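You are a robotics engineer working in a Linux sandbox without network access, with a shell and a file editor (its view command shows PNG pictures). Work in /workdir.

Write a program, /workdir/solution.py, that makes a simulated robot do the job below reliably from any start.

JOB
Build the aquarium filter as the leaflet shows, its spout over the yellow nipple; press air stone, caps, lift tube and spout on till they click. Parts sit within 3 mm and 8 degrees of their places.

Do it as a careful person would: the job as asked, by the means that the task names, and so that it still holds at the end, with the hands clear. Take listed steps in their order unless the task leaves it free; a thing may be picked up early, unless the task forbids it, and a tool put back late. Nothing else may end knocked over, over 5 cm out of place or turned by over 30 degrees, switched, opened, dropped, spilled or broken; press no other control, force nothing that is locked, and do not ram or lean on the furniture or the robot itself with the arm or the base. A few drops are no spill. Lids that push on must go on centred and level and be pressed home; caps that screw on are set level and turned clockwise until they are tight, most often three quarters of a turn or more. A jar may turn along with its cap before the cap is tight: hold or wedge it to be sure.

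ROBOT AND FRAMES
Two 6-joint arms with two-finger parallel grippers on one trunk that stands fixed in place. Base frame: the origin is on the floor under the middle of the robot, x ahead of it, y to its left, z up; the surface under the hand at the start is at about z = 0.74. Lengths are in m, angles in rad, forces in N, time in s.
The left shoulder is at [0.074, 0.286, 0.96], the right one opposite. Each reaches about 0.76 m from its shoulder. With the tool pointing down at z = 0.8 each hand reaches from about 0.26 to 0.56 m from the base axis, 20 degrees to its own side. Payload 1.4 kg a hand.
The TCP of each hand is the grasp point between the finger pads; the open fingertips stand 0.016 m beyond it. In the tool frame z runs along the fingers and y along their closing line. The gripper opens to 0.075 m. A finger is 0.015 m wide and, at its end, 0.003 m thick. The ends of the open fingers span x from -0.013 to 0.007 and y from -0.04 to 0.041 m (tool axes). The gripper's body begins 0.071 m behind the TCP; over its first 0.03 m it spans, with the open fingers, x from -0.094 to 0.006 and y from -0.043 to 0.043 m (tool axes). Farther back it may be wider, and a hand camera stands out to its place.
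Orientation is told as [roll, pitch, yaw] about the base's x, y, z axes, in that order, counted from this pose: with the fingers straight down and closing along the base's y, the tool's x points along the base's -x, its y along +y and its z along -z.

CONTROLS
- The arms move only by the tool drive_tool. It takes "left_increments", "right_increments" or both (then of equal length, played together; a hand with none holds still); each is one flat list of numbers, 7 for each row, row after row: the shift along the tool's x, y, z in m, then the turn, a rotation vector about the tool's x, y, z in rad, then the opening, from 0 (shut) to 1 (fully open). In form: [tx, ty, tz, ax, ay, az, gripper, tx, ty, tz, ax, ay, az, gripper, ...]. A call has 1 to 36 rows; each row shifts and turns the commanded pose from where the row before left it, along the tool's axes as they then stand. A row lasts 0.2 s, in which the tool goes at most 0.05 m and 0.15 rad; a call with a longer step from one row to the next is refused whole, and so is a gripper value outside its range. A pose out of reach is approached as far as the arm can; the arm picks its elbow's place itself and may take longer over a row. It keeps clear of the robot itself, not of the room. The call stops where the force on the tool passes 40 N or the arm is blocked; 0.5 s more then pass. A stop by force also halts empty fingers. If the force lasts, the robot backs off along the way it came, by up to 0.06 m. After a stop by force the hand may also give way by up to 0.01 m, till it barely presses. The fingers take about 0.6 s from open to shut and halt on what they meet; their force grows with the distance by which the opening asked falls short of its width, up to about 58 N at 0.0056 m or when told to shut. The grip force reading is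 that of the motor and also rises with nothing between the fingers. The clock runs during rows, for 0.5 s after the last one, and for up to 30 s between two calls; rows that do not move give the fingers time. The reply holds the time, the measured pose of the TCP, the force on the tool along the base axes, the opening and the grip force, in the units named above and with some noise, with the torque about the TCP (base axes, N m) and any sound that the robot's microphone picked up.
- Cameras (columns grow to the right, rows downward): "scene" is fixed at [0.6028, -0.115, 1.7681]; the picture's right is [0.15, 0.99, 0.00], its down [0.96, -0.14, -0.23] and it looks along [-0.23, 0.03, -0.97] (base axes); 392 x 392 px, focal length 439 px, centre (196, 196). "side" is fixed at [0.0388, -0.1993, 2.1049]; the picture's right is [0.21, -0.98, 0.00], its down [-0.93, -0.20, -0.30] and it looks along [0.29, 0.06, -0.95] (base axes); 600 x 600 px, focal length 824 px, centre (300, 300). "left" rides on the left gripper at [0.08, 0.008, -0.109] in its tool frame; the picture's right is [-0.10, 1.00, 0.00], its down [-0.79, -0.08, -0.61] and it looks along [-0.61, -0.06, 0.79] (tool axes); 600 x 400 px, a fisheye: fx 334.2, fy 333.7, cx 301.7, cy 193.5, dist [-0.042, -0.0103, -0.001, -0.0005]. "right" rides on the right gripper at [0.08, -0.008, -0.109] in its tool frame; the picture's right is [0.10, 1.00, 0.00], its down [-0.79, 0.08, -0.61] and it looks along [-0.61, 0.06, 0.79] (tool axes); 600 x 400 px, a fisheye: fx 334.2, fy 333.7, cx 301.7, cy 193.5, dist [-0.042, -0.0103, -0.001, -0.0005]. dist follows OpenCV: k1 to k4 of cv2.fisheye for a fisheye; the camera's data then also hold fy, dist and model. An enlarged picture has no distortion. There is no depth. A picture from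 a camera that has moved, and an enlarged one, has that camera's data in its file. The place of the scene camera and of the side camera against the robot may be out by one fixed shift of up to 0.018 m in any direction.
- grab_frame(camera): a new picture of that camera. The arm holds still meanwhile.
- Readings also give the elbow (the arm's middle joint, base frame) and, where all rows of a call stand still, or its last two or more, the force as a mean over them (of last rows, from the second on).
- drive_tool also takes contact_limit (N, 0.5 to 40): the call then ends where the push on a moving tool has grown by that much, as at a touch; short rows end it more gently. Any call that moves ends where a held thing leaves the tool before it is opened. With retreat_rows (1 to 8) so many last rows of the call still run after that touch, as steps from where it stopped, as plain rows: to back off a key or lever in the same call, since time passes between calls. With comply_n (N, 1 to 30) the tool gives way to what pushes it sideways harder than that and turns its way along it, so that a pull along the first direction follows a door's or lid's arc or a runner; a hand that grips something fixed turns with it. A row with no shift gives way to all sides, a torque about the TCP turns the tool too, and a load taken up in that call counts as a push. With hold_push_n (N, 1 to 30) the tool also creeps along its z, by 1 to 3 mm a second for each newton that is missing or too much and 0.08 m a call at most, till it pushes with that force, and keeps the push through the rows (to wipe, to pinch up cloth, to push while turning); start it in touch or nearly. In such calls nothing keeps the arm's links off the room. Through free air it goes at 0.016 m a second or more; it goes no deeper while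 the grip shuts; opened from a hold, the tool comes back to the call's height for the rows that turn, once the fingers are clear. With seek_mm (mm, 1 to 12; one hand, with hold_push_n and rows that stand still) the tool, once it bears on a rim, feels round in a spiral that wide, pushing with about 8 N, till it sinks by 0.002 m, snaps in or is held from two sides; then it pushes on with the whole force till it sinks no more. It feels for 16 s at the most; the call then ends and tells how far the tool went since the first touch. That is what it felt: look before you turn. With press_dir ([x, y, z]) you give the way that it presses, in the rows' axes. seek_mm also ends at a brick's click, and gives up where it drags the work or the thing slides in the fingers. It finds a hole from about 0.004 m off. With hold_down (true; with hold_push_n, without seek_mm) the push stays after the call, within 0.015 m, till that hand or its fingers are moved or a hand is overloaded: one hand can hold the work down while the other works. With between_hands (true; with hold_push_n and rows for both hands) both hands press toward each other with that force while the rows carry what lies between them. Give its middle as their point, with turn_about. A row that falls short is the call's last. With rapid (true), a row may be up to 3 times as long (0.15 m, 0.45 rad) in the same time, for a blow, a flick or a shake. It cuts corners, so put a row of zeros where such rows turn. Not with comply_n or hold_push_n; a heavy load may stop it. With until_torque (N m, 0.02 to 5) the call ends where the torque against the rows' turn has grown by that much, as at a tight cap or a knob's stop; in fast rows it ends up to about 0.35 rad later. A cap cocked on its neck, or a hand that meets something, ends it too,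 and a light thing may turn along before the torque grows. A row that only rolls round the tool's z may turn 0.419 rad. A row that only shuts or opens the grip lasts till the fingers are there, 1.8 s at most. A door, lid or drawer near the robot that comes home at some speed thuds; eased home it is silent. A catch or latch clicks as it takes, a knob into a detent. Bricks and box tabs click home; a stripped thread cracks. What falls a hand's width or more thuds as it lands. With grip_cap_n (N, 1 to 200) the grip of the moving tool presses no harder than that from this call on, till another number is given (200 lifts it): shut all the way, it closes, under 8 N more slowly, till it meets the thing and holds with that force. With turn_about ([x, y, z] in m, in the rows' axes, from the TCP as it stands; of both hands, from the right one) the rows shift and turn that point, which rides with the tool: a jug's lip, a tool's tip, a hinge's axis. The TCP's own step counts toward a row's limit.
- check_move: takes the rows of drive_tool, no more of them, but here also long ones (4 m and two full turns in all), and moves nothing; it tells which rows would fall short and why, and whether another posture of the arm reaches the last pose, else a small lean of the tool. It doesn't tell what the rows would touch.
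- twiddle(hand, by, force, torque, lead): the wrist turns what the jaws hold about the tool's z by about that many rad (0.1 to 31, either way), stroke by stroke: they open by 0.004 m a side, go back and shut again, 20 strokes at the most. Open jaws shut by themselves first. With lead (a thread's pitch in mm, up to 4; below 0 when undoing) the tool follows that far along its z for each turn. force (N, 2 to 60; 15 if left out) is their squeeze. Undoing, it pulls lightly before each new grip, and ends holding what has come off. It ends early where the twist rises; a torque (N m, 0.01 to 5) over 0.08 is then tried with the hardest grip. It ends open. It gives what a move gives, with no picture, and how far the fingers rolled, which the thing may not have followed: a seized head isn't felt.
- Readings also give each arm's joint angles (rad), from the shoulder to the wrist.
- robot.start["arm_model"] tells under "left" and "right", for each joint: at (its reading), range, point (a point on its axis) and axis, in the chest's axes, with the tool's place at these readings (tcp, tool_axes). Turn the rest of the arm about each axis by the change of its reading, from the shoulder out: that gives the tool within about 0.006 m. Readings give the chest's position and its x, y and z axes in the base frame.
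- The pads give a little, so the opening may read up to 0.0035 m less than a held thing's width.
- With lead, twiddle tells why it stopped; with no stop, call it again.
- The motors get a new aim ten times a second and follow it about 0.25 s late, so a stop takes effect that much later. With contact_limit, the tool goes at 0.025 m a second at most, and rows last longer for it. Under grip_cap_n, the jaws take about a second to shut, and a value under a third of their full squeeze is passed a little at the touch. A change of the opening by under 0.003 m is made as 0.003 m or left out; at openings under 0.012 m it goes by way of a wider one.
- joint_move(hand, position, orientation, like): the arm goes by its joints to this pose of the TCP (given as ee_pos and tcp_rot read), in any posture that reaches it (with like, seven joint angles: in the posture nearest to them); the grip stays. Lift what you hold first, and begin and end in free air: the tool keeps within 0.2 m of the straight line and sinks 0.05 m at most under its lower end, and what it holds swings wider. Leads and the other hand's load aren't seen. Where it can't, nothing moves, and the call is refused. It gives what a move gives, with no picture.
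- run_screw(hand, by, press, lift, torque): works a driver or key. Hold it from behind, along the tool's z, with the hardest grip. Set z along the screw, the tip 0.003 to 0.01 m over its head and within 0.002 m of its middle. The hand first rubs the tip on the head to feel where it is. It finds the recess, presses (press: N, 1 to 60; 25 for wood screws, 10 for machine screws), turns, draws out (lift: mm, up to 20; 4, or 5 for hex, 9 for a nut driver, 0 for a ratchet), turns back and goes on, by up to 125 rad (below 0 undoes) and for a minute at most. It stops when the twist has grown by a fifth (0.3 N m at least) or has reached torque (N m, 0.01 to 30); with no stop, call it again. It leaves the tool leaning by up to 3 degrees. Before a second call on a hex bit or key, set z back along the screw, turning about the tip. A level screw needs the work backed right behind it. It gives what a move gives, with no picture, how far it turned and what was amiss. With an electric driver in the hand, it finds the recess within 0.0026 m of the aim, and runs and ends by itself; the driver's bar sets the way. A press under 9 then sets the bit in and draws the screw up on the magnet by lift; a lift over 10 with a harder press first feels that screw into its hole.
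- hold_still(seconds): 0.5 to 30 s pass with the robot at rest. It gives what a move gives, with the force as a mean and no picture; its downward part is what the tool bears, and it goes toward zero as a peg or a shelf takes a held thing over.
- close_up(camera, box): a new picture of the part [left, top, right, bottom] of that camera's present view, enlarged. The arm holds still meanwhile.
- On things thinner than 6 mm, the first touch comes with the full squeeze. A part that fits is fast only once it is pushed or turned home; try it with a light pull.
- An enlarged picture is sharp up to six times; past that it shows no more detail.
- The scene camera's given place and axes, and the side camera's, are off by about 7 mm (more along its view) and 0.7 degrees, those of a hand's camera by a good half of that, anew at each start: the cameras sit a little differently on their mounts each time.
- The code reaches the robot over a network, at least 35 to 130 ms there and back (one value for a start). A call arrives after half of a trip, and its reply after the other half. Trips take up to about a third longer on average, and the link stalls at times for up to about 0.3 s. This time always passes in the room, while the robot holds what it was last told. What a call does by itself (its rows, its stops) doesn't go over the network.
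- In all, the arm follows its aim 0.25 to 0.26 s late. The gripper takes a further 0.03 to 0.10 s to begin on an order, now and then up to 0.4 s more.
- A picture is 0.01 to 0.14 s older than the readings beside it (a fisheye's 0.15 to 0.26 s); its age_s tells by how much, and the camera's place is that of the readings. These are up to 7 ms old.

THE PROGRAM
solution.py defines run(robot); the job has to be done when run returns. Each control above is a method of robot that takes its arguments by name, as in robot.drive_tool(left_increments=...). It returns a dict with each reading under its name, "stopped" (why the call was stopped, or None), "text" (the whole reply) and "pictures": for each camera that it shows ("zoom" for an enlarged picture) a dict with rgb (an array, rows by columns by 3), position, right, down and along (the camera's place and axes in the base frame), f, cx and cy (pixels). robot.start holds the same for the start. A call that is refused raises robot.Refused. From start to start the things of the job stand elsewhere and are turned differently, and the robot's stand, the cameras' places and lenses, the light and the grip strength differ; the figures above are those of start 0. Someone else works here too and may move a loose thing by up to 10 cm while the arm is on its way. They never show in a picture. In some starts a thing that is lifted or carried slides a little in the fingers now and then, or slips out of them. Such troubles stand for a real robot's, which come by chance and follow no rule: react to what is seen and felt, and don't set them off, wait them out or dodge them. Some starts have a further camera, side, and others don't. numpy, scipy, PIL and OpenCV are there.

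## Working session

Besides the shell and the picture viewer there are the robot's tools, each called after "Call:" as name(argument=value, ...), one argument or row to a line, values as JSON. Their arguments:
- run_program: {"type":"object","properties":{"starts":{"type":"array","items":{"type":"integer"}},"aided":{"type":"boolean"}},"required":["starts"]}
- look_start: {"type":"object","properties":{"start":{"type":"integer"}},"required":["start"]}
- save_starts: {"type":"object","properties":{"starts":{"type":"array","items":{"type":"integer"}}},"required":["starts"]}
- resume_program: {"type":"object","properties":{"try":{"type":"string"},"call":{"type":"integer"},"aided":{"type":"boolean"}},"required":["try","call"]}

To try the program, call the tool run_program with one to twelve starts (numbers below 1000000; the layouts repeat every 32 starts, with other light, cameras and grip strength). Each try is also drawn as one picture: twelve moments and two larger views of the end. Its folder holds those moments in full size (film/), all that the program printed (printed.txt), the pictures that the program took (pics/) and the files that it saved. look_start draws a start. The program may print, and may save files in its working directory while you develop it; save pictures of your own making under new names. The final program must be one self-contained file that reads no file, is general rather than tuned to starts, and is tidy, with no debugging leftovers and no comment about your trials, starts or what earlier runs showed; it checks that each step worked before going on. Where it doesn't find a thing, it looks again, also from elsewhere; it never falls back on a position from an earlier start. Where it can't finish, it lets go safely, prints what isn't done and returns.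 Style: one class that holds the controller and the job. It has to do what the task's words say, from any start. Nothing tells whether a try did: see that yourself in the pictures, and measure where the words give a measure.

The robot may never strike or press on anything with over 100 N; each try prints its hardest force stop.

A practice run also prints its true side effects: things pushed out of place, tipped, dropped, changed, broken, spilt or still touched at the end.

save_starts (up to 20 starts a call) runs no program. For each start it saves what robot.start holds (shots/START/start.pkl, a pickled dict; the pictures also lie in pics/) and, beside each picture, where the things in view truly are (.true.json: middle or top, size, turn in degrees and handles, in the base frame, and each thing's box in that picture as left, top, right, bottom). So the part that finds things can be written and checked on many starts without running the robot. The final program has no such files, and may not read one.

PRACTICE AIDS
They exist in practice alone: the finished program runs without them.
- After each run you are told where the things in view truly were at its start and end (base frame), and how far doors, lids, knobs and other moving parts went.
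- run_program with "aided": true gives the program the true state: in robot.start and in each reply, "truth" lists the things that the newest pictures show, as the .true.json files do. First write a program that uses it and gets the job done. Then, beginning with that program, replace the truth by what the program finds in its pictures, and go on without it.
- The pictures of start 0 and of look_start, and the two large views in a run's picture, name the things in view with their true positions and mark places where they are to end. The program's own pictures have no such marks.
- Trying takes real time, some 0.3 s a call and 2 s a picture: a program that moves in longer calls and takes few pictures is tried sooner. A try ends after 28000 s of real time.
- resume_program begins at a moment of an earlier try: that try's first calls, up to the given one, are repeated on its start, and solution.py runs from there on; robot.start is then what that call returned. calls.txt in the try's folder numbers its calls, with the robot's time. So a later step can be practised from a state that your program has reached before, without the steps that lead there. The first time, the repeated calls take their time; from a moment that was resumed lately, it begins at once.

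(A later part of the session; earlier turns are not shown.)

```bash
cd /workdir; cat src/00*.py src/10_poses.py src/20_arm.py src/35_job.py 2>/dev/null
```

```text
"""Builds the aquarium filter of the leaflet with the two-armed robot.

The parts are found by colour and outline, and measured by fitting their shapes to the edges in
the pictures. All measurements go into one least-squares estimate, which also learns the errors
of the arms and the cameras. Each part is then gripped in a way that suits both its resting place
and its seat, measured in the hand, set on, pressed home where it has to click, and checked.

Poses are 4 x 4 matrices and twists are (shift, rotation vector), in metres and radians.
"""
import itertools
import operator
from types import SimpleNamespace as Record

import cv2
import numpy as np
from scipy.linalg import block_diag, cho_factor, cho_solve
from scipy.ndimage import gaussian_filter1d
from scipy.spatial import ConvexHull
from scipy.spatial.transform import Rotation

MM = 0.001
TABLE = 0.74
UP = np.array([0.0, 0.0, 1.0])
FINGERS_DOWN = np.diag([-1.0, 1.0, -1.0])
COST = operator.attrgetter('cost')
norm = np.linalg.norm


# ---------------------------------------------------------------- poses

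def rx(angle):
    c, s = np.cos(angle), np.sin(angle)
    return np.array([[1, 0, 0], [0, c, -s], [0, s, c]])


def ry(angle):
    c, s = np.cos(angle), np.sin(angle)
    return np.array([[c, 0, s], [0, 1, 0], [-s, 0, c]])


def rz(angle):
    c, s = np.cos(angle), np.sin(angle)
    return np.array([[c, -s, 0], [s, c, 0], [0, 0, 1]])


def frame(turn, place=(0, 0, 0)):
    pose = np.eye(4)
    pose[:3, :3] = turn
    pose[:3, 3] = place
    return pose


def shift(x, y, z):
    return frame(np.eye(3), (x, y, z))


def raised(pose, height):
    return shift(0, 0, height) @ pose


def inverse(pose):
    return frame(pose[:3, :3].T, -pose[:3, 3] @ pose[:3, :3])


def moved(pose, points):
    return points @ pose[:3, :3].T + pose[:3, 3]


def skew(v):
    return np.array([[0, -v[2], v[1]], [v[2], 0, -v[0]], [-v[1], v[0], 0]])


def twist(x):
    return frame(cv2.Rodrigues(np.array(x[3:], float))[0], x[:3])


def twist_slope(x):
    """The motion, in the outer axes, that a small change of a twist's numbers makes."""
    slope = np.eye(6)
    slope[3:, 3:] += skew(x[3:]) / 2 + skew(x[3:]) @ skew(x[3:]) / 6
    slope[:3, 3:] = skew(x[:3]) @ slope[3:, 3:]
    return slope


def untwist(pose):
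    axis = np.array([pose[2, 1] - pose[1, 2], pose[0, 2] - pose[2, 0], pose[1, 0] - pose[0, 1]])
    size = norm(axis) + 1e-12
    angle = np.arctan2(size, pose[0, 0] + pose[1, 1] + pose[2, 2] - 1)
    return np.concatenate([pose[:3, 3], axis * angle / size])


def adjoint(pose):
    """Takes a twist in the pose's own axes to the same motion in the outer axes."""
    matrix = np.zeros((6, 6))
    matrix[:3, :3] = matrix[3:, 3:] = pose[:3, :3]
    matrix[:3, 3:] = skew(pose[:3, 3]) @ pose[:3, :3]
    return matrix


def tether(pose, spread, pivot=None):
    """The weight on a pose's own twist, for a spread in the outer axes round a pivot."""
    pivot = pose[:3, 3] if pivot is None else pivot
    scaled = adjoint(shift(*-pivot) @ pose) / np.array(spread)[:, None]
    return scaled.T @ scaled


def nudged(pose, ways, counts, step):
    """The pose, shifted to each point of a grid of so many steps along the given directions."""
    grid = np.array(list(itertools.product(*(range(-count, count + 1) for count in counts))))
    poses = np.tile(pose, (len(grid), 1, 1))
    poses[:, :3, 3] += step * grid @ np.array(ways)
    return poses


# ---------------------------------------------------------------- the arms

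SIDE = {'left': 1.0, 'right': -1.0}
OTHER = {'left': 'right', 'right': 'left'}
ROOT = {hand: np.array([0.06, 0.3 * side, 0.96]) for hand, side in SIDE.items()}
SHOULDER, UPPER_ARM, WRIST = 0.02, 0.264, 0.074
FOREARM = np.array([-0.06, 0.0, 0.245])
PALM_TO_TCP = np.array([0.044, 0.0, 0.1663])
JOINT_LOW = np.array([-2.0, -1.536, 0.4, -1.536, -1.4, -2.059])
JOINT_HIGH = np.array([2.0, 2.059, 3.05, 1.536, 1.4, 2.059])
PARKED = {hand: np.array([side * 0.9, -0.25, 1.9, 1.35, 0, 0]) for hand, side in SIDE.items()}
TRUNK_EDGE = (0.174, 0.885)
WIDEST = 0.075
STIFFNESS = np.array([80.0, 80.0, 80.0, 10.0, 10.0, 10.0])
FRICTION_LAG = np.array([0.004, 0.012, 0.010, 0.006, 0.006, 0.005])

# The errors of an arm, with their spreads: its mount, then for each joint the offset, the sag per
# N m, the play and the change as the elbow straightens, and last the mount of the hand's camera.
ARM_SPREAD = np.array([0.012] * 3 + [0.015] * 3 + [0.03] * 3 + [0.06] * 3 + [0.0005] * 3
                      + [0.003] * 3 + [0.0006] * 6 + [0.02, 0.06, 0.1, 0.04, 0.005, 0.005]
                      + [0.003] * 3 + [0.005] * 3)
SAG = np.array([1.7, 1.0, 0.8, 5.5, 5.5, 5.5]) / 1000
PLAY = np.array([2.6, 2.6, 2.6, 1.8, 2.1, 1.9]) / 1000
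USUAL_ERRORS = np.concatenate([np.zeros(6), SAG, PLAY, np.zeros(6)])
CAMERA_SPREAD = np.array([0.015] * 3 + [0.012] * 3)


def chain(hand, q):
    """The tool's pose at these joint angles, each joint's axis and a point on it."""
    yaw = rz(q[0])
    pitch = yaw @ ry(q[1] + q[2] + q[3])
    turn = pitch @ rx(q[4]) @ rz(q[5])
    shoulder = ROOT[hand] + SHOULDER * yaw[:, 0]
    elbow = shoulder + UPPER_ARM * (yaw @ ry(q[1]))[:, 2]
    wrist = elbow + yaw @ ry(q[1] + q[2]) @ FOREARM
    palm = wrist + WRIST * pitch[:, 2]
    axes = np.array([UP, yaw[:, 1], yaw[:, 1], yaw[:, 1], pitch[:, 0], turn[:, 2]])
    points = np.array([ROOT[hand], shoulder, elbow, wrist, palm, palm])
    return frame(turn, palm + turn @ PALM_TO_TCP), axes, points


def forward(hand, q):
    return chain(hand, q)[0]


def backward(hand, tool):
    """Joint angles for a tool pose, or for many; the arm is stretched toward one too far off."""
    x, y, z = np.moveaxis(tool[..., :3, 3] - tool[..., :3, :3] @ PALM_TO_TCP - ROOT[hand], -1, 0)
    yaw = np.arctan2(y, x)
    ahead = np.cos(yaw) * tool[..., 0, 2] + np.sin(yaw) * tool[..., 1, 2]
    aside = [np.cos(yaw) * tool[..., 1, i] - np.sin(yaw) * tool[..., 0, i] for i in range(3)]
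    pitch = np.arctan2(ahead, tool[..., 2, 2]) % (2 * np.pi)
    out = np.hypot(x, y) - SHOULDER - WRIST * np.sin(pitch)
    up = z - WRIST * np.cos(pitch)
    a, b = UPPER_ARM, np.hypot(FOREARM[0], FOREARM[2])
    bend = np.arccos(np.clip((out * out + up * up - a * a - b * b) / (2 * a * b), -1, 1))
    lift = np.arctan2(out, up) - np.arctan2(b * np.sin(bend), a + b * np.cos(bend))
    elbow = bend - np.arctan2(FOREARM[0], FOREARM[2])
    lean = np.arctan2(-aside[2], np.hypot(aside[0], aside[1]))
    roll = np.arctan2(aside[0], aside[1])
    return np.stack([yaw, lift, elbow, pitch - lift - elbow, lean, roll], -1)


def joint_room(q):
    return np.minimum(q - JOINT_LOW, JOINT_HIGH - q).min(-1)


def joint_line(a, b, count):
    return list(np.linspace(a, b, count + 1)[1:])


def tool_step(hand, a, b):
    return untwist(inverse(forward(hand, a)) @ forward(hand, b))


def row_count(hand, a, b):
    """How many rows a move between two sets of joint angles takes at the usual pace."""
    step = tool_step(hand, a, b)
    return max(norm(step[:3]) / 0.035, norm(step[3:]) / 0.11, abs(b - a).max() / 0.18)


def point_jacobian(hand, q, point):
    _, axes, points = chain(hand, q)
    return np.cross(axes, point - points).T


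def read_joints(reply, hand):
    """The six joint angles of a reply, sharpened by its finer reading of the TCP."""
    a, sign = reply[hand + '_joint angles'], -SIDE[hand]
    q = np.array([sign * a[0], a[1], a[3], a[4], sign * (a[5] - np.pi / 2), sign * a[6]])
    tcp = forward(hand, q)[:3, 3]
    slope = point_jacobian(hand, q, tcp)
    miss = np.array(reply[hand + '_ee_pos']) - tcp
    return q + slope.T @ np.linalg.solve(slope @ slope.T + 0.01 * np.eye(3), miss)


def weight_torques(hand, q):
    """Roughly what each joint bears of the arm's own weight."""
    tool, axes, points = chain(hand, q)
    middles = (points + np.vstack([points[1:], tool[:3, 3] - 0.036 * tool[:3, 0]])) / 2
    weights = np.array([[0.0], [12.7], [8.8], [4.4], [3.9], [5.9]])
    beyond = np.triu(np.ones((6, 6)))
    moments = beyond @ (weights * middles) - beyond @ weights * points
    return axes[:, 1] * moments[:, 0] - axes[:, 0] * moments[:, 1]


def error_causes(hand, q, heading=0.0, push=0.0):
    """How far each joint is off its reading for one unit of each of the joints' errors."""
    torques = weight_torques(hand, q) - heading * FRICTION_LAG * STIFFNESS / 2 - 0.7 * push
    return np.hstack([np.eye(6), np.diag(torques), np.diag(np.tanh(torques / 0.06)),
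                      np.eye(6) * min(max(1 - q[2], 0), 0.5)])


def gripper_corners(opening):
    """The hand as convex pieces, each by its corners in the tool frame."""
    finger = ([(6.5, 16, 2.5), (-5, 16, 2.5), (6.5, -12, 8.5), (-30, -12, 8.5)],
              [(6.5, -12, 8.5), (-30, -12, 8.5), (-55, -36, 17), (6.5, -52, 23), (6.5, -68, 23),
               (-55, -68, 23), (-55, -52, 23)],
              [(-55, -36, 17), (-92, -52, 23), (-92, -68, 23), (-55, -68, 23), (-55, -52, 23)])
    pieces = [[(x, side * (opening / MM / 2 + y), z) for x, z, thick in part for y in (0, thick)]
              for part in finger for side in (1, -1)]
    boxes = (((-94, 7), (-45, 45), (-92, -62)), ((-76, -12), (-32, 32), (-200, -90)),
             ((-15, 76), (-12, 12), (-129, -113)))
    pieces += [list(itertools.product(*box)) for box in boxes]
    camera = ((88, -103), (101, -121), (85, -134), (71, -116))
    pieces.append([(x, y, z) for x, z in camera for y in (-23, 23)])
    return [np.array(corners) * MM for corners in pieces]


def hull_planes(corners):
    return np.unique(ConvexHull(corners).equations.round(6), axis=0)


def hull_distance(planes, points):
    return (planes[:, :3] @ points.T + planes[:, 3:]).max(0)


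def hull_hides(planes, points, eye):
    """Which of the points a convex body hides from the eye."""
    a = planes[:, :3] @ points.T + planes[:, 3:]
    b = planes[:, :3] @ eye[:, None] + planes[:, 3:]
    t = a / (a - b + 1e-15)
    enter = np.where((a > 0) & (b <= 0), t, 0).max(0)
    leave = np.where((a <= 0) & (b > 0), t, 1).min(0)
    return ~((a > 0) & (b > 0)).any(0) & (enter < leave)


OPEN_HAND = np.vstack(gripper_corners(WIDEST))
SHUT_HAND = [hull_planes(corners) for corners in gripper_corners(0)]
FINGER_PLANES, BODY_PLANES = SHUT_HAND[0:6:2], SHUT_HAND[6:]


def finger_distance(opening, points):
    """How far points in the tool frame are from the nearer finger."""
    folded = np.column_stack([points[:, 0], abs(points[:, 1]) - opening / 2, points[:, 2]])
    return np.min([hull_distance(planes, folded) for planes in FINGER_PLANES], 0)


def body_distance(points):
    return np.min([hull_distance(planes, points) for planes in BODY_PLANES], 0)


def segment_distance(a, b, points):
    share = np.clip((points - a) @ (b - a) / ((b - a) @ (b - a)), 0, 1)
    return norm(points - a - share[:, None] * (b - a), axis=1)


# ---------------------------------------------------------------- the leaflet's steps

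def step_of(sides, seat, entry, holds, squeeze, clicks=False):
    """In mm: the height of the part's foot when seated and when it first meets what it goes
    on, and the (height, width) pairs at which it can be held.

    A part may slide the last of its way down a post by itself. A sponge has to do so from the
    post's tip on, as the grip narrows its hole.
    """
    falls = [0] if clicks else range(0, 60, 4) if squeeze else [entry - seat - 4.5]
    return Record(sides=sides, seat=seat * MM, entry=entry * MM, depth=(entry - seat) * MM,
                  holds=np.array(holds) * MM, falls=np.array(falls) * MM, squeeze=squeeze,
                  clicks=clicks)


MIDDLE, POSTS = (0,), (1, -1)
STEPS = {
    'air stone': step_of(MIDDLE, 35, 42.4, [(20, 14), (14, 14)], 30, clicks=True),
    'cup': step_of(POSTS, 22, 139, [(26, 56)], 20),
    'ring': step_of(POSTS, 26, 139, [(17, 46)], 20),
    'lid': step_of(POSTS, 52, 139, [(10, 56)], 20),
    'black sponge': step_of(POSTS, 66, 139, [(23, 56)], None),
    'blue sponge': step_of(POSTS, 101, 139, [(15, 56)], None),
    'cap': step_of(POSTS, 127.6, 139, [(8.5, 26.4)], 30, clicks=True),
    'lift tube': step_of(MIDDLE, 22.5, 63.5, [(128, 25), (100, 25), (65, 25), (30, 25)], 40,
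                         clicks=True),
    'spout': step_of(MIDDLE, 154, 167.5, [(26, 32.4)], 40, clicks=True),
}
SKIN = {kind: surface(shape, 6 * MM) for kind, shape in SHAPES.items()}
HEIGHT = {kind: skin[:, 2].max() for kind, skin in SKIN.items()}

# The room that the leaflet's stand takes behind the filter's base.
LEAFLET = np.array([(x, y, z) for x, z in ((0.157, 0), (0.311, 0.267), (0.325, 0.267), (0.325, 0))
                    for y in (-0.21, 0.21)])
SPINS = np.array([frame(rz(angle)) for angle in np.radians(np.arange(0, 360, 15))])
COLLAR_AT_OTHER_END = frame(rx(np.pi), 2 * middle_of(SHAPES['air stone'][-1]))
LEANING = 0.7
HOVER = 0.045
SQUASH = 4 * MM
FULL_PRESS = 34
ATTEMPTS = 12
SEATED_SPREAD = (MM, MM, 2.5 * MM, 0.02, 0.02, 0.05)
GAPES = (18 * MM, 10 * MM)
GRIP_TILTS = np.radians([*range(0, 360, 6), -51, -52.5, -55.5, -57])
GRIP_DEPTHS = {0: 0.0, 6: 0.15, 10: 0.4, 12.5: 0.7, 14.5: 1.1, 16.5: 2.0}


def pinches_of(kind):
    """Where the pads can take a part: a frame whose y is their closing line, a width and a cost."""
    pinches = [(shift(0, 0, height), width, 0.3 * i)
               for i, (height, width) in enumerate(STEPS[kind].holds)]
    square = (np.pi / 2, -np.pi / 2)
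    if kind == 'spout':
        middle, width, _ = pinches[0]
        pinches += [(middle @ frame(rz(angle)), width, 0) for angle in (0.5, -0.5, np.pi)]
        for angle in square:
            pinches += [(middle @ frame(rz(angle), (-9.8 * MM, 0, 0)), 52 * MM, 0.3),
                        (middle @ frame(rx(angle), (-27 * MM, 0, 0)), 20.8 * MM, 1.2),
                        (frame(rz(angle), (0, 0, 6 * MM)), width, 1)]
    if kind in ('air stone', 'spout'):
        pinches += [(frame(rx(angle), HEIGHT[kind] / 2 * UP), HEIGHT[kind], 1) for angle in square]
    return pinches


def grips_of(kind):
    """The ways to hold a part: the tool's poses in the part's frame, the width and a cost.

    A round part may be spun about its axis in any of them; the spout's nozzle fixes the spin.
    """
    grips, spins = [], SPINS[:1] if kind == 'spout' else SPINS
    for pinch, width, cost in pinches_of(kind):
        corners = np.vstack(gripper_corners(min(width + GAPES[0], WIDEST)))
        corners = corners[ConvexHull(corners).vertices]
        for tilt, depth in itertools.product(GRIP_TILTS, GRIP_DEPTHS):
            pose = pinch @ frame(ry(tilt) @ FINGERS_DOWN) @ shift(0, 0, -depth * MM)
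            own = moved(inverse(pose), SKIN[kind])
            if finger_distance(width, own).min() > -MM and body_distance(own).min() > 5 * MM:
                grips.append(Record(poses=spins @ pose, width=width, corners=corners,
                                    cost=cost + GRIP_DEPTHS[depth]))
    return grips


def squashed(points, way, opening):
    """Where a sponge's points are while it is held in some way, with the fingers so far open."""
    across, give = way.hold[:3, 1], 1 - (opening + 0.8 * MM) / way.grip.width
    return points + give * (0.3 * points * (1, 1, 0) - 1.3 * np.outer(points @ across, across))


def hand_room(hand, q, tool, opening, world):
    """The least distance of a hand and its forearm from the obstacles, up to 3 cm."""
    commanded, _, joints = chain(hand, q)
    to_trunk = (moved(commanded, OPEN_HAND)[:, ::2] - TRUNK_EDGE).max(1).min()
    local = (tool[:3, :3].T @ (world.points - tool[:3, 3]).T).T
    x, y, z = abs(local - (0.005, 0, -0.092)).T - world.pads
    near = (x < 0.13) & (y < 0.09) & (z < 0.14)
    gaps = np.minimum(finger_distance(opening, local[near]), body_distance(local[near]))
    room = (gaps - world.pads[near]).min(initial=min(to_trunk, 0.03))
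    tall = world.points[:, 2] + world.pads > joints[2:5, 2].min() - 0.08
    for a, b in zip(joints[2:4], joints[3:5]) if room > 0 else ():
        gaps = segment_distance(a, b, world.points[tall]) - world.pads[tall] - 0.05
        room = gaps.min(initial=room)
    return room


def part_room(kind, pose, world):
    """The least distance of the cylinder round a part from the obstacles."""
    local = moved(inverse(pose), world.points)
    aside = norm(local[:, :2], axis=1) - norm(SKIN[kind][:, :2], axis=1).max()
    beyond = abs(local[:, 2] - HEIGHT[kind] / 2) - HEIGHT[kind] / 2
    return (np.maximum(aside, beyond) - world.pads).min()


def free_height(tool, corners):
    """How far the lowest of a tool's corners is above the table; for one pose or for many."""
    return (tool[..., 2, :3] @ corners.T).min(-1) + tool[..., 2, 3] - TABLE


def strain(q):
    """How awkward a posture is; infinite where the arm cannot take it."""
    room = joint_room(q)
    cost = 0.06 / np.maximum(room, 0.01) + 0.15 * q[..., 4] ** 2 + 0.08 * q[..., 5] ** 2
    return np.where(room > 0.03, cost + 4 * np.maximum(1.1 - q[..., 2], 0) ** 2, np.inf)


def press_limit(hand, q, point):
    """The hardest downward push at a point for which the command can still lead the joints."""
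    lead = -point_jacobian(hand, q, point)[2] / STIFFNESS
    room = np.where(lead > 0, JOINT_HIGH - q, q - JOINT_LOW)
    return min(FULL_PRESS, 0.6 / norm(lead @ chain(hand, q)[1]), *(room / (abs(lead) + 1e-6)))


def move_floors(sites):
    """Each hand and grip with the least that it can cost at the sites, the cheapest first."""
    own = np.array([grip.cost for grip in GRIPS[sites[0].kind]])
    return sorted((floor, hand, index) for hand in SIDE
                  for index, floor in enumerate(own + sum(site.least[hand] for site in sites)))


def rests_of(kind):
    """The ways in which a part can rest: pose, turns worth telling apart, and likelihood."""
    turns = {'base': 48, 'spout': 24}.get(kind, 1)
    slim = kind in ('air stone', 'lift tube', 'spout')
    ways = [(np.eye(3), turns, 0.9 if slim else 1)]
    if kind in ('air stone', 'cup', 'lid', 'cap', 'spout'):
        ways.append((ry(np.pi), turns, 0.9))
    if kind in ('cup', 'ring', 'lid', 'black sponge', 'blue sponge'):
        ways.append((ry(0.45), 12, LEANING))
    if kind == 'spout':
        ways += [(ry(np.pi / 2) @ rz(side * (np.pi / 2 + 0.175)), 24, 1) for side in (1, -1)]
    elif kind == 'lift tube':
        ways.append((ry(np.pi / 2 + 0.032), 90, 1))
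    elif kind != 'base':
        ways.append((ry(np.pi / 2), 16, 1 if slim else 0.85))
    return [(frame(turn, (TABLE - (SKIN[kind] @ turn[2]).min()) * UP
                   - (1, 1, 0) * turn[:, 2] * HEIGHT[kind] / 2), *rest) for turn, *rest in ways]


def resting_spread(pose, doubt, turn):
    """How far a part that stands, leans or lies on its side may be off its pose."""
    tilt = 0.002 if abs(pose[2, 2]) > 0.98 else 0.08 if abs(pose[2, 2]) > 0.3 else 0.03
    return doubt, doubt, 0.2 * MM + 0.02 * tilt, tilt, tilt, turn


def spun_like(kind, pose, other):
    """A part's pose, spun about its axis to be most like another, if the part is round."""
    turn = pose[:3, :3].T @ other[:3, :3]
    angle = np.arctan2(turn[1, 0] - turn[0, 1], turn[0, 0] + turn[1, 1])
    return pose if kind == 'spout' else pose @ frame(rz(angle))


def rest_poses(kind, place):
    """The poses in which a part may be put down at a place, to be taken anew."""
    return [frame(rz(angle), place * (1, 1, 0)) @ rest for rest, count, _ in RESTS[kind]
            if abs(rest[2, 2]) < 0.5 or rest[2, 2] == 1 and kind not in ('air stone', 'lift tube')
            for angle in np.arange(min(count, 8)) * np.pi / 4]


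GRIPS = {kind: grips_of(kind) for kind in STEPS}
RESTS = {kind: rests_of(kind) for kind in SHAPES}


# Where a hand looks from: x, y (to its own side), height, heading, forward tilt and side lean.
SURVEY = [(0.28, 0.24, 0.28, -0.2, -0.1, 0.0), (0.46, 0.30, 0.25, -0.4, 0.5, 0.3),
          (0.48, 0.32, 0.20, -1.7, 0.1, 0.4), (0.40, 0.18, 0.24, -1.3, 0.4, -0.1),
          (0.38, 0.08, 0.23, 0.7, 0.1, -0.2), (0.30, 0.04, 0.24, -0.4, 0.3, 0.0),
          (0.28, 0.20, 0.14, -0.3, 0.6, -0.2)]
```

```bash
cd /workdir; cat src/60_move.py src/65_plan.py
```

```text
    # ------------------------------------------------------------ moving

    def note(self, reply):
        for hand, arm in self.arms.items():
            arm.q, arm.opening = read_joints(reply, hand), reply[hand + '_gripper_width']
            arm.force = np.array(reply[hand + '_contact_force'])
        self.clicks += any(sound in reply['text'] for sound in ('snap', 'click'))
        self.thuds += 'thud' in reply['text']
        return reply

    def joint_errors(self, hand, q, heading=0.0):
        return error_causes(hand, q, heading) @ (USUAL_ERRORS + self.values[self.errors[hand][6:30]])

    def joints_for(self, hand, tool):
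        """The joint readings at which the tool truly has this pose."""
        true = backward(hand, inverse(self.arm_mount(hand)) @ tool)
        q = true - self.values[self.errors[hand][6:12]]
        return true - self.joint_errors(hand, q) if joint_room(q) > 0 else q

    def tool_at(self, hand, q):
        return self.arm_mount(hand) @ forward(hand, q + self.joint_errors(hand, q))

    def play(self, hand, q, heading):
        """How far the links trail the motors after a move with this heading."""
        return self.joint_errors(hand, q) - self.joint_errors(hand, q, heading)

    def posture(self, hand):
        arm = self.arms[hand]
        return arm.q - self.play(hand, arm.q, arm.heading)

    def relax(self):
        """Makes the places where the arms stand their commanded poses."""
        for hand, arm in self.arms.items():
            arm.aim, tool = arm.q, forward(hand, arm.q)
            turn = Rotation.from_matrix(tool[:3, :3] @ FINGERS_DOWN).as_euler('xyz')
            self.note(self.robot.joint_move(hand=hand, position=tool[:3, 3].tolist(),
                                            orientation=turn.tolist()))

    def drive(self, hand, aims, opening=None, **options):
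        """Commands these joint angles, one set a row; False if a loose grip cut the move short."""
        arm = self.arms[hand]
        arm.order = arm.order if opening is None else opening
        aims = [q for a, b in zip([arm.aim, *aims], aims)
                for q in joint_line(a, b, int(0.76 * row_count(hand, a, b)) + 1)]
        for first in range(0, len(aims), 36):
            batch = [arm.aim, *aims[first:first + 36]]
            rows = [[*tool_step(hand, a, b), arm.order / WIDEST] for a, b in zip(batch, batch[1:])]
            options[hand + '_increments'] = np.ravel(rows).tolist()
            reply = self.note(self.robot.drive_tool(**options))
            arm.aim = batch[-1]
            if reply['stopped']:
                self.relax()
                if 'left the tool' in reply['stopped']:
                    return False
                raise RuntimeError(f"the {hand} arm {reply['stopped']}")
            if 'out of reach' in reply['text']:
                self.relax()
        return True

    def follow(self, hand, path, speed=1.0, opening=None, free=True, restarts=12):
        """Runs smoothly through joint angles, with each joint led by what friction holds back."""
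        arm = self.arms[hand]
        path = np.clip([self.posture(hand), *path], JOINT_LOW - (0, 0, 0.1, 0, 0, 0), JOINT_HIGH)
        lengths = np.array([row_count(hand, a, b) + 1e-9 for a, b in zip(path, path[1:])])
        count = int(lengths.sum() / speed + 2.5)
        pace = np.minimum(np.minimum(np.arange(1, count + 1), np.arange(count, 0, -1)), 2.5)
        rows = np.transpose([np.interp(np.cumsum(pace) / pace.sum() * lengths.sum(),
                                       np.append(0, np.cumsum(lengths)), joint) for joint in path.T])
        lead, last, heading, aims = arm.aim - arm.q, path[0], arm.heading, []
        for q in [*rows, rows[-1]]:
            turning = abs(q - last) > 0.0008
            heading, last = np.where(turning, np.sign(q - last), heading), np.where(turning, q, last)
            change = np.where(last == path[0], arm.lag.mean(0), np.where(heading > 0, *arm.lag)) - lead
            lead = lead + change / max(1, abs(change).sum() / 0.035)
            aims.append(q + self.play(hand, q, heading) + lead)
        before, arm.push = arm.q, 0.0
        if not self.drive(hand, aims, opening):
            rest = path[min(norm(path - arm.q, axis=1).argmin() + 1, len(path) - 1):]
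            if not restarts:
                raise RuntimeError(f'the {hand} hand keeps losing its grip')
            return self.follow(hand, rest, speed, opening, free, restarts - 1)
        far = np.ptp(path, axis=0) > 0.02
        went = np.where(abs(arm.q - before) > 0.0005, arm.q - before, 0)
        arm.heading = np.where(far, heading, np.clip(arm.heading + went / PLAY, -1, 1))
        for lag, sign in zip(arm.lag, (1, -1)):
            ran = (heading == sign) & (last != path[0]) & free
            felt = sign * np.clip(sign * (arm.aim - arm.q), -FRICTION_LAG, 3 * FRICTION_LAG)
            lag[ran] += 0.35 * (felt - lag)[ran]

    def straight(self, hand, goal, speed=0.5, free=True):
        start = self.tool(hand)
        step = untwist(inverse(start) @ goal)
        count = int(norm(step[:3]) / 0.01 + norm(step[3:]) / 0.1) + 1
        slack = self.posture(hand) - self.joints_for(hand, start)
        self.follow(hand, [self.joints_for(hand, start @ twist(step * (i + 1) / count)) + slack
                           for i in range(count)], speed, free=free)

    def settle(self, hand, goal, tolerance, point=np.zeros(3), height_matters=1.0):
        """Goes straight to a pose and corrects till a point of the tool frame is at its place.

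        The wrist makes the small corrections where it can, as it sticks less than the arm.
        """
        if joint_room(self.joints_for(hand, goal)) < -0.03:
            raise RuntimeError(f'the {hand} hand cannot reach its place')
        weights = np.array([1, 1, height_matters])
        self.straight(hand, goal, 0.3)
        for attempt in range(12):
            place, q = moved(self.tool(hand), point), self.posture(hand)
            miss = (moved(goal, point) - place) * weights
            if norm(miss) < tolerance * (1 + attempt / 8):
                break
            slope = weights[:, None] * point_jacobian(hand, q + self.joint_errors(hand, q), place)
            slope[:, :3] = 0
            turn = np.linalg.solve(slope.T @ slope + 0.03 ** 2 * np.eye(6), slope.T @ miss)
            if norm(turn) < 0.02 and norm(miss - slope @ turn) < 0.8 * tolerance * (1 + attempt / 8):
                self.follow(hand, [q + 0.9 * turn])
            else:
                self.straight(hand, goal, 0.3)
        if norm(miss) > 5 * MM + tolerance:
            raise RuntimeError(f'the {hand} hand does not get to its place')
        return norm(miss)

    def set_fingers(self, hand, opening, **options):
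        for _ in range(4):
            if self.drive(hand, [self.arms[hand].aim] * 4, opening, **options):
                break

    def obstacles(self, hand, own=None, parked=False, more=()):
        """Points on all that a hand has to keep off, each with an extra distance to keep."""
        clouds = [(self.skin(thing), 0) for thing in self.others(own) if thing.hand != hand]
        clouds += [(points, 0) for points in more]
        if self.leaflet:
            clouds.append((self.leaflet.points, 6 * MM))
        other = OTHER[hand]
        q = PARKED[other] if parked else self.arms[other].q
        joints, tool = chain(other, q)[2], self.tool_at(other, q)
        clouds += [(np.linspace(a, b, 6), 0.05) for a, b in zip(joints[1:4], joints[2:5])]
        clouds.append((moved(tool, np.vstack(gripper_corners(self.arms[other].opening))), 0.02))
        return Record(points=np.vstack([points for points, _ in clouds]),
                      pads=np.concatenate([np.full(len(points), pad) for points, pad in clouds]))

    def route_room(self, hand, path, world, opening):
        """The room round the hand and its load along a path, as the fingers go to an opening."""
        arm, load = self.arms[hand], self.held(hand)
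        corners = np.vstack(gripper_corners(opening))
        if load:
            hold = inverse(self.tool(hand)) @ self.pose(load)
            corners = np.vstack([corners, moved(hold, SKIN[load.kind])])
        rooms = []
        for i, q in enumerate(path):
            tool, gape = self.tool_at(hand, q), np.interp(i, (0, 4), (arm.opening, opening))
            rooms.append(min(hand_room(hand, q, tool, gape, world), free_height(tool, corners)))
            if load:
                rooms[-1] = min(rooms[-1], part_room(load.kind, tool @ hold, world))
        return np.array(rooms)

    def route(self, hand, goal, opening):
        """The shortest of some detours to the goal's joint angles that keeps off everything."""
        start, world = self.arms[hand].q, self.obstacles(hand)

        def detours(q):
            tool = self.tool_at(hand, q)
            lifted = [np.clip(self.joints_for(hand, raised(tool @ shift(0, 0, -back), up)),
                              JOINT_LOW, JOINT_HIGH)
                      for up, back in ((0.03, 0), (0.07, 0), (0.13, 0), (0.05, 0.06))]
            drawn_in = np.append(q[0], PARKED[hand][1:])
            return [[q], *([q, via] for via in lifted), [q, drawn_in], [q, lifted[1], drawn_in]]

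        routes = [a + b[::-1] for a, b in itertools.product(detours(start), detours(goal))]
        best = -np.inf, None
        for stops in sorted(routes, key=lambda stops: norm(np.diff(stops, axis=0), axis=1).sum()):
            path = [start] + [q for a, b in zip(stops, stops[1:])
                              for q in joint_line(a, b, int(norm(b - a) / 0.06) + 1)]
            rooms = self.route_room(hand, path, world, opening)
            tcp = np.array([forward(hand, q)[:3, 3] for q in path])
            wanted = np.minimum(*(rooms[end] - 2 * MM + 0.15 * norm(tcp - tcp[end], axis=1)
                                  for end in (0, -1)))
            best = max(best, ((rooms - np.minimum(wanted, 0.02)).min(), path), key=lambda b: b[0])
            if best[0] >= 0:
                break
        if best[0] < -0.015:
            raise RuntimeError(f'no free way for the {hand} hand')
        return best[1][1:]

    def travel(self, hand, goal, opening=None):
        arm = self.arms[hand]
        if abs(goal - arm.q).max() > 0.02:
            self.follow(hand, self.route(hand, goal, opening or arm.opening), opening=opening)
        elif opening:
            self.set_fingers(hand, opening)

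    def back_off(self, hand):
        """Draws the open hand away from what it has let go of, along the roomiest line."""
        tool, world = self.tool(hand), self.obstacles(hand)

        def merit(goal):
            path = [self.joints_for(hand, pose) for pose in np.linspace(tool, goal, 7)[1:]]
            rooms = np.minimum(self.route_room(hand, path, world, self.arms[hand].opening), 0.015)
            return rooms.mean() + rooms.min() + 0.1 * goal[2, 3] + min(joint_room(path[-1]), 0) / 10

        goals = [tool @ shift(*ry(angle)[2] * -HOVER) for angle in np.linspace(-1.6, 1.6, 11)]
        self.straight(hand, max(goals, key=merit))

    def park(self, hand):
        if abs(PARKED[hand] - self.arms[hand].q).max() > 0.1:
            self.travel(hand, PARKED[hand])

    # ------------------------------------------------------------ choosing grips

    def seat(self, kind, side):
        return self.pose(self.base) @ shift(0, side * POST_SPACING, STEPS[kind].seat)

    def strains(self, hand, tools):
        """How awkward tool poses are, or how like those in which a step keeps going wrong."""
        q = backward(hand, inverse(self.arm_mount(hand)) @ tools)
        gaps = [norm((tools - poses[hand]) * (2, 2, 2, 6), axis=(-2, -1)) for poses in self.mishaps]
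        return (strain(q - self.joint_errors(hand, PARKED[hand]))
                + sum(np.exp(-gap ** 2) for gap in gaps[1:]))

    def site(self, kind, pose, worlds, seated=False, anew=False):
        """A place where a part is taken or left, with the least cost of each hand, grip and spin.

        Obstacles are reckoned with later, for the few choices that come into question.
        """
        step, grips = STEPS[kind], GRIPS[kind]
        tools = pose @ np.array([grip.poses for grip in grips])
        down, lean = -tools[..., 2, 2], abs(tools[..., 2, 1])
        if seated:
            low, rise = step.falls[0], step.depth + 0.015
            usable = (down > 0.3) & (lean < 0.3) if anew else down > -0.1
            extra = (1.5 if step.clicks else 0.5) * (1 - down)
        else:
            low, rise = 0, HOVER
            heights = np.array([free_height(spun, grip.corners) for spun, grip in zip(tools, grips)])
            usable = (heights > 1.2 * MM) & (down > 0.5) & (lean < 0.72)
            extra = 4 * lean + np.exp(-abs(heights) / (2 * MM))
        floors = {hand: np.full(usable.shape, np.inf) for hand in SIDE}
        for hand, floor in floors.items():
            floor[usable] = extra[usable] + 0.65 * sum(
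                self.strains(hand, raised(tools[usable], up)) for up in (low, rise))
        return Record(kind=kind, pose=pose, worlds=worlds, seated=seated, anew=anew, rise=rise,
                      floors=floors, ways={},
                      least={hand: floor.min(1) for hand, floor in floors.items()})

    def table_cost(self, site, way):
        """What tight room adds to the cost of a way to take or to leave a resting part."""
        corners = way.grip.corners
        room = free_height(way.tool, corners[corners[:, 2] < -0.02])
        for up in (0, 0.02, HOVER):
            room = min(room, self.room_at(way.hand, raised(way.tool, up), way.gape,
                                          site.worlds[way.hand]))
            if room < 2 * MM:
                return np.inf
        return 2 * np.exp(-room / (5 * MM))

    def seat_cost(self, site, way):
        """The like at a seat, with the choice of how far over it the part is let go."""
        grip, step, best = way.grip, STEPS[site.kind], np.inf
        for fall, cost in zip(step.falls, 30 * (step.falls - step.falls[0])):
            if best < cost:
                break
            tool = raised(way.tool, fall)
            room = free_height(tool, grip.corners)
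            for opening in (way.gape, grip.width):
                if room > 2.5 * MM:
                    room = min(room, self.room_at(way.hand, tool, opening, site.worlds[way.hand]))
            cost += 1.5 * np.exp(-room / (4 * MM)) if room > 2.5 * MM else np.inf
            if cost < best:
                best, way.fall = cost, fall
        if step.clicks and best < np.inf:
            limit = press_limit(way.hand, self.joints_for(way.hand, way.tool), site.pose[:3, 3])
            best += (0.3 if site.anew else 0.03) * (FULL_PRESS - limit)
        return best

    def room_at(self, hand, tool, opening, world):
        return hand_room(hand, self.joints_for(hand, tool), tool, opening, world)

    def best_way(self, site, hand, index):
        """The best spin for one hand and one grip at a site."""
        if (hand, index) not in site.ways:
            grip, floors = GRIPS[site.kind][index], site.floors[hand][index]
            best = Record(cost=np.inf)
            for spin, gape in itertools.product(np.argsort(floors), GAPES):
                floor = floors[spin] + 50 * (GAPES[0] - gape)
                if floor < best.cost - 0.1:
                    way = Record(hand=hand, index=index, grip=grip, hold=grip.poses[spin],
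                                 tool=site.pose @ grip.poses[spin], fall=0.0,
                                 gape=min(grip.width + gape, WIDEST))
                    way.cost = floor + (self.seat_cost if site.seated else self.table_cost)(site, way)
                    best = min(best, way, key=COST)
            site.ways[hand, index], site.least[hand][index] = best, best.cost
        return site.ways[hand, index]

    def best_move(self, sites, limit=np.inf):
        """The cheapest hand and grip that serve at all of the sites, if one is under the limit."""
        best = Record(cost=np.inf)
        for count, (floor, hand, index) in enumerate(move_floors(sites)):
            if floor >= min(limit, best.cost - 0.1 - 0.01 * count):
                break
            cost, ways = GRIPS[sites[0].kind][index].cost, []
            for site in sites:
                if cost < min(limit, best.cost):
                    ways.append(self.best_way(site, hand, index))
                    cost += ways[-1].cost
            if cost < min(limit, best.cost):
                best = Record(take=ways[0], leave=ways[-1], goal=sites[-1], cost=cost)
        return best

    def worlds(self, thing, in_turn=False):
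        """Each hand's obstacles; in the thing's turn, with all that is built in before it."""
        before = list(STEPS)[:list(STEPS).index(thing.kind)] if in_turn else []
        more = [moved(self.seat(kind, side), SKIN[kind])
                for kind in before for side in STEPS[kind].sides if (kind, side) not in self.placed]
        return {hand: self.obstacles(hand, thing, True, more) for hand in SIDE}

    def taking_cost(self, thing, in_turn=False):
        return self.best_move([self.site(thing.kind, self.pose(thing), self.worlds(thing, in_turn))]).cost

    def stops(self, kind, worlds):
        return [self.site(kind, rest, worlds) for place in self.spare_places(worlds['left'])
                for rest in rest_poses(kind, place) if part_room(kind, rest, worlds['left']) > 0.012]

    def plan(self, thing, side, aside=False):
        """How to take a thing and where to: its seat or else a handier resting place."""
        worlds = self.worlds(thing, in_turn=True)
        origin = self.site(thing.kind, self.pose(thing), self.worlds(thing))
        goal = self.site(thing.kind, self.seat(thing.kind, side), worlds, seated=True)
        best = Record(cost=np.inf) if aside else self.best_move([origin, goal])
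        if best.cost <= 4 + self.best_move([origin]).cost:
            return best
        stops = self.stops(thing.kind, worlds)
        stops.sort(key=lambda stop: move_floors([stop, goal])[0][0] + move_floors([origin, stop])[0][0])
        for stop in stops:
            first = move_floors([origin, stop])[0][0] + 2
            onward = self.best_move([stop, goal], best.cost - 0.3 - first if first < np.inf else 0)
            if onward.cost < np.inf:
                move = self.best_move([origin, stop], best.cost - onward.cost - 2)
                move.cost += onward.cost + 2
                best = min(best, move, key=COST)
        for stop in stops:
            if best.cost == np.inf:
                best = self.best_move([origin, stop])
        return best

    def spare_places(self, world):
        """Free places on the table round the base, the roomiest first."""
        places = moved(self.pose(self.base), np.array(list(itertools.product(
            np.arange(-0.16, 0.09, 0.03), np.arange(-0.27, 0.28, 0.03), [0]))))
        places = places[abs(places[:, 1]) < 0.22]
        low = world.points[world.points[:, 2] < TABLE + 0.06, :2]
        rooms = [min(norm(low - place[:2], axis=1).min(), 0.09) - 0.1 * norm(place[:2] - (0.36, 0))
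                 for place in places]
        chosen = []
        for place in places[np.argsort(rooms)[::-1]]:
            if len(chosen) < 8 and all(norm(place - other) > 0.05 for other in chosen):
                chosen.append(place)
        return chosen
```

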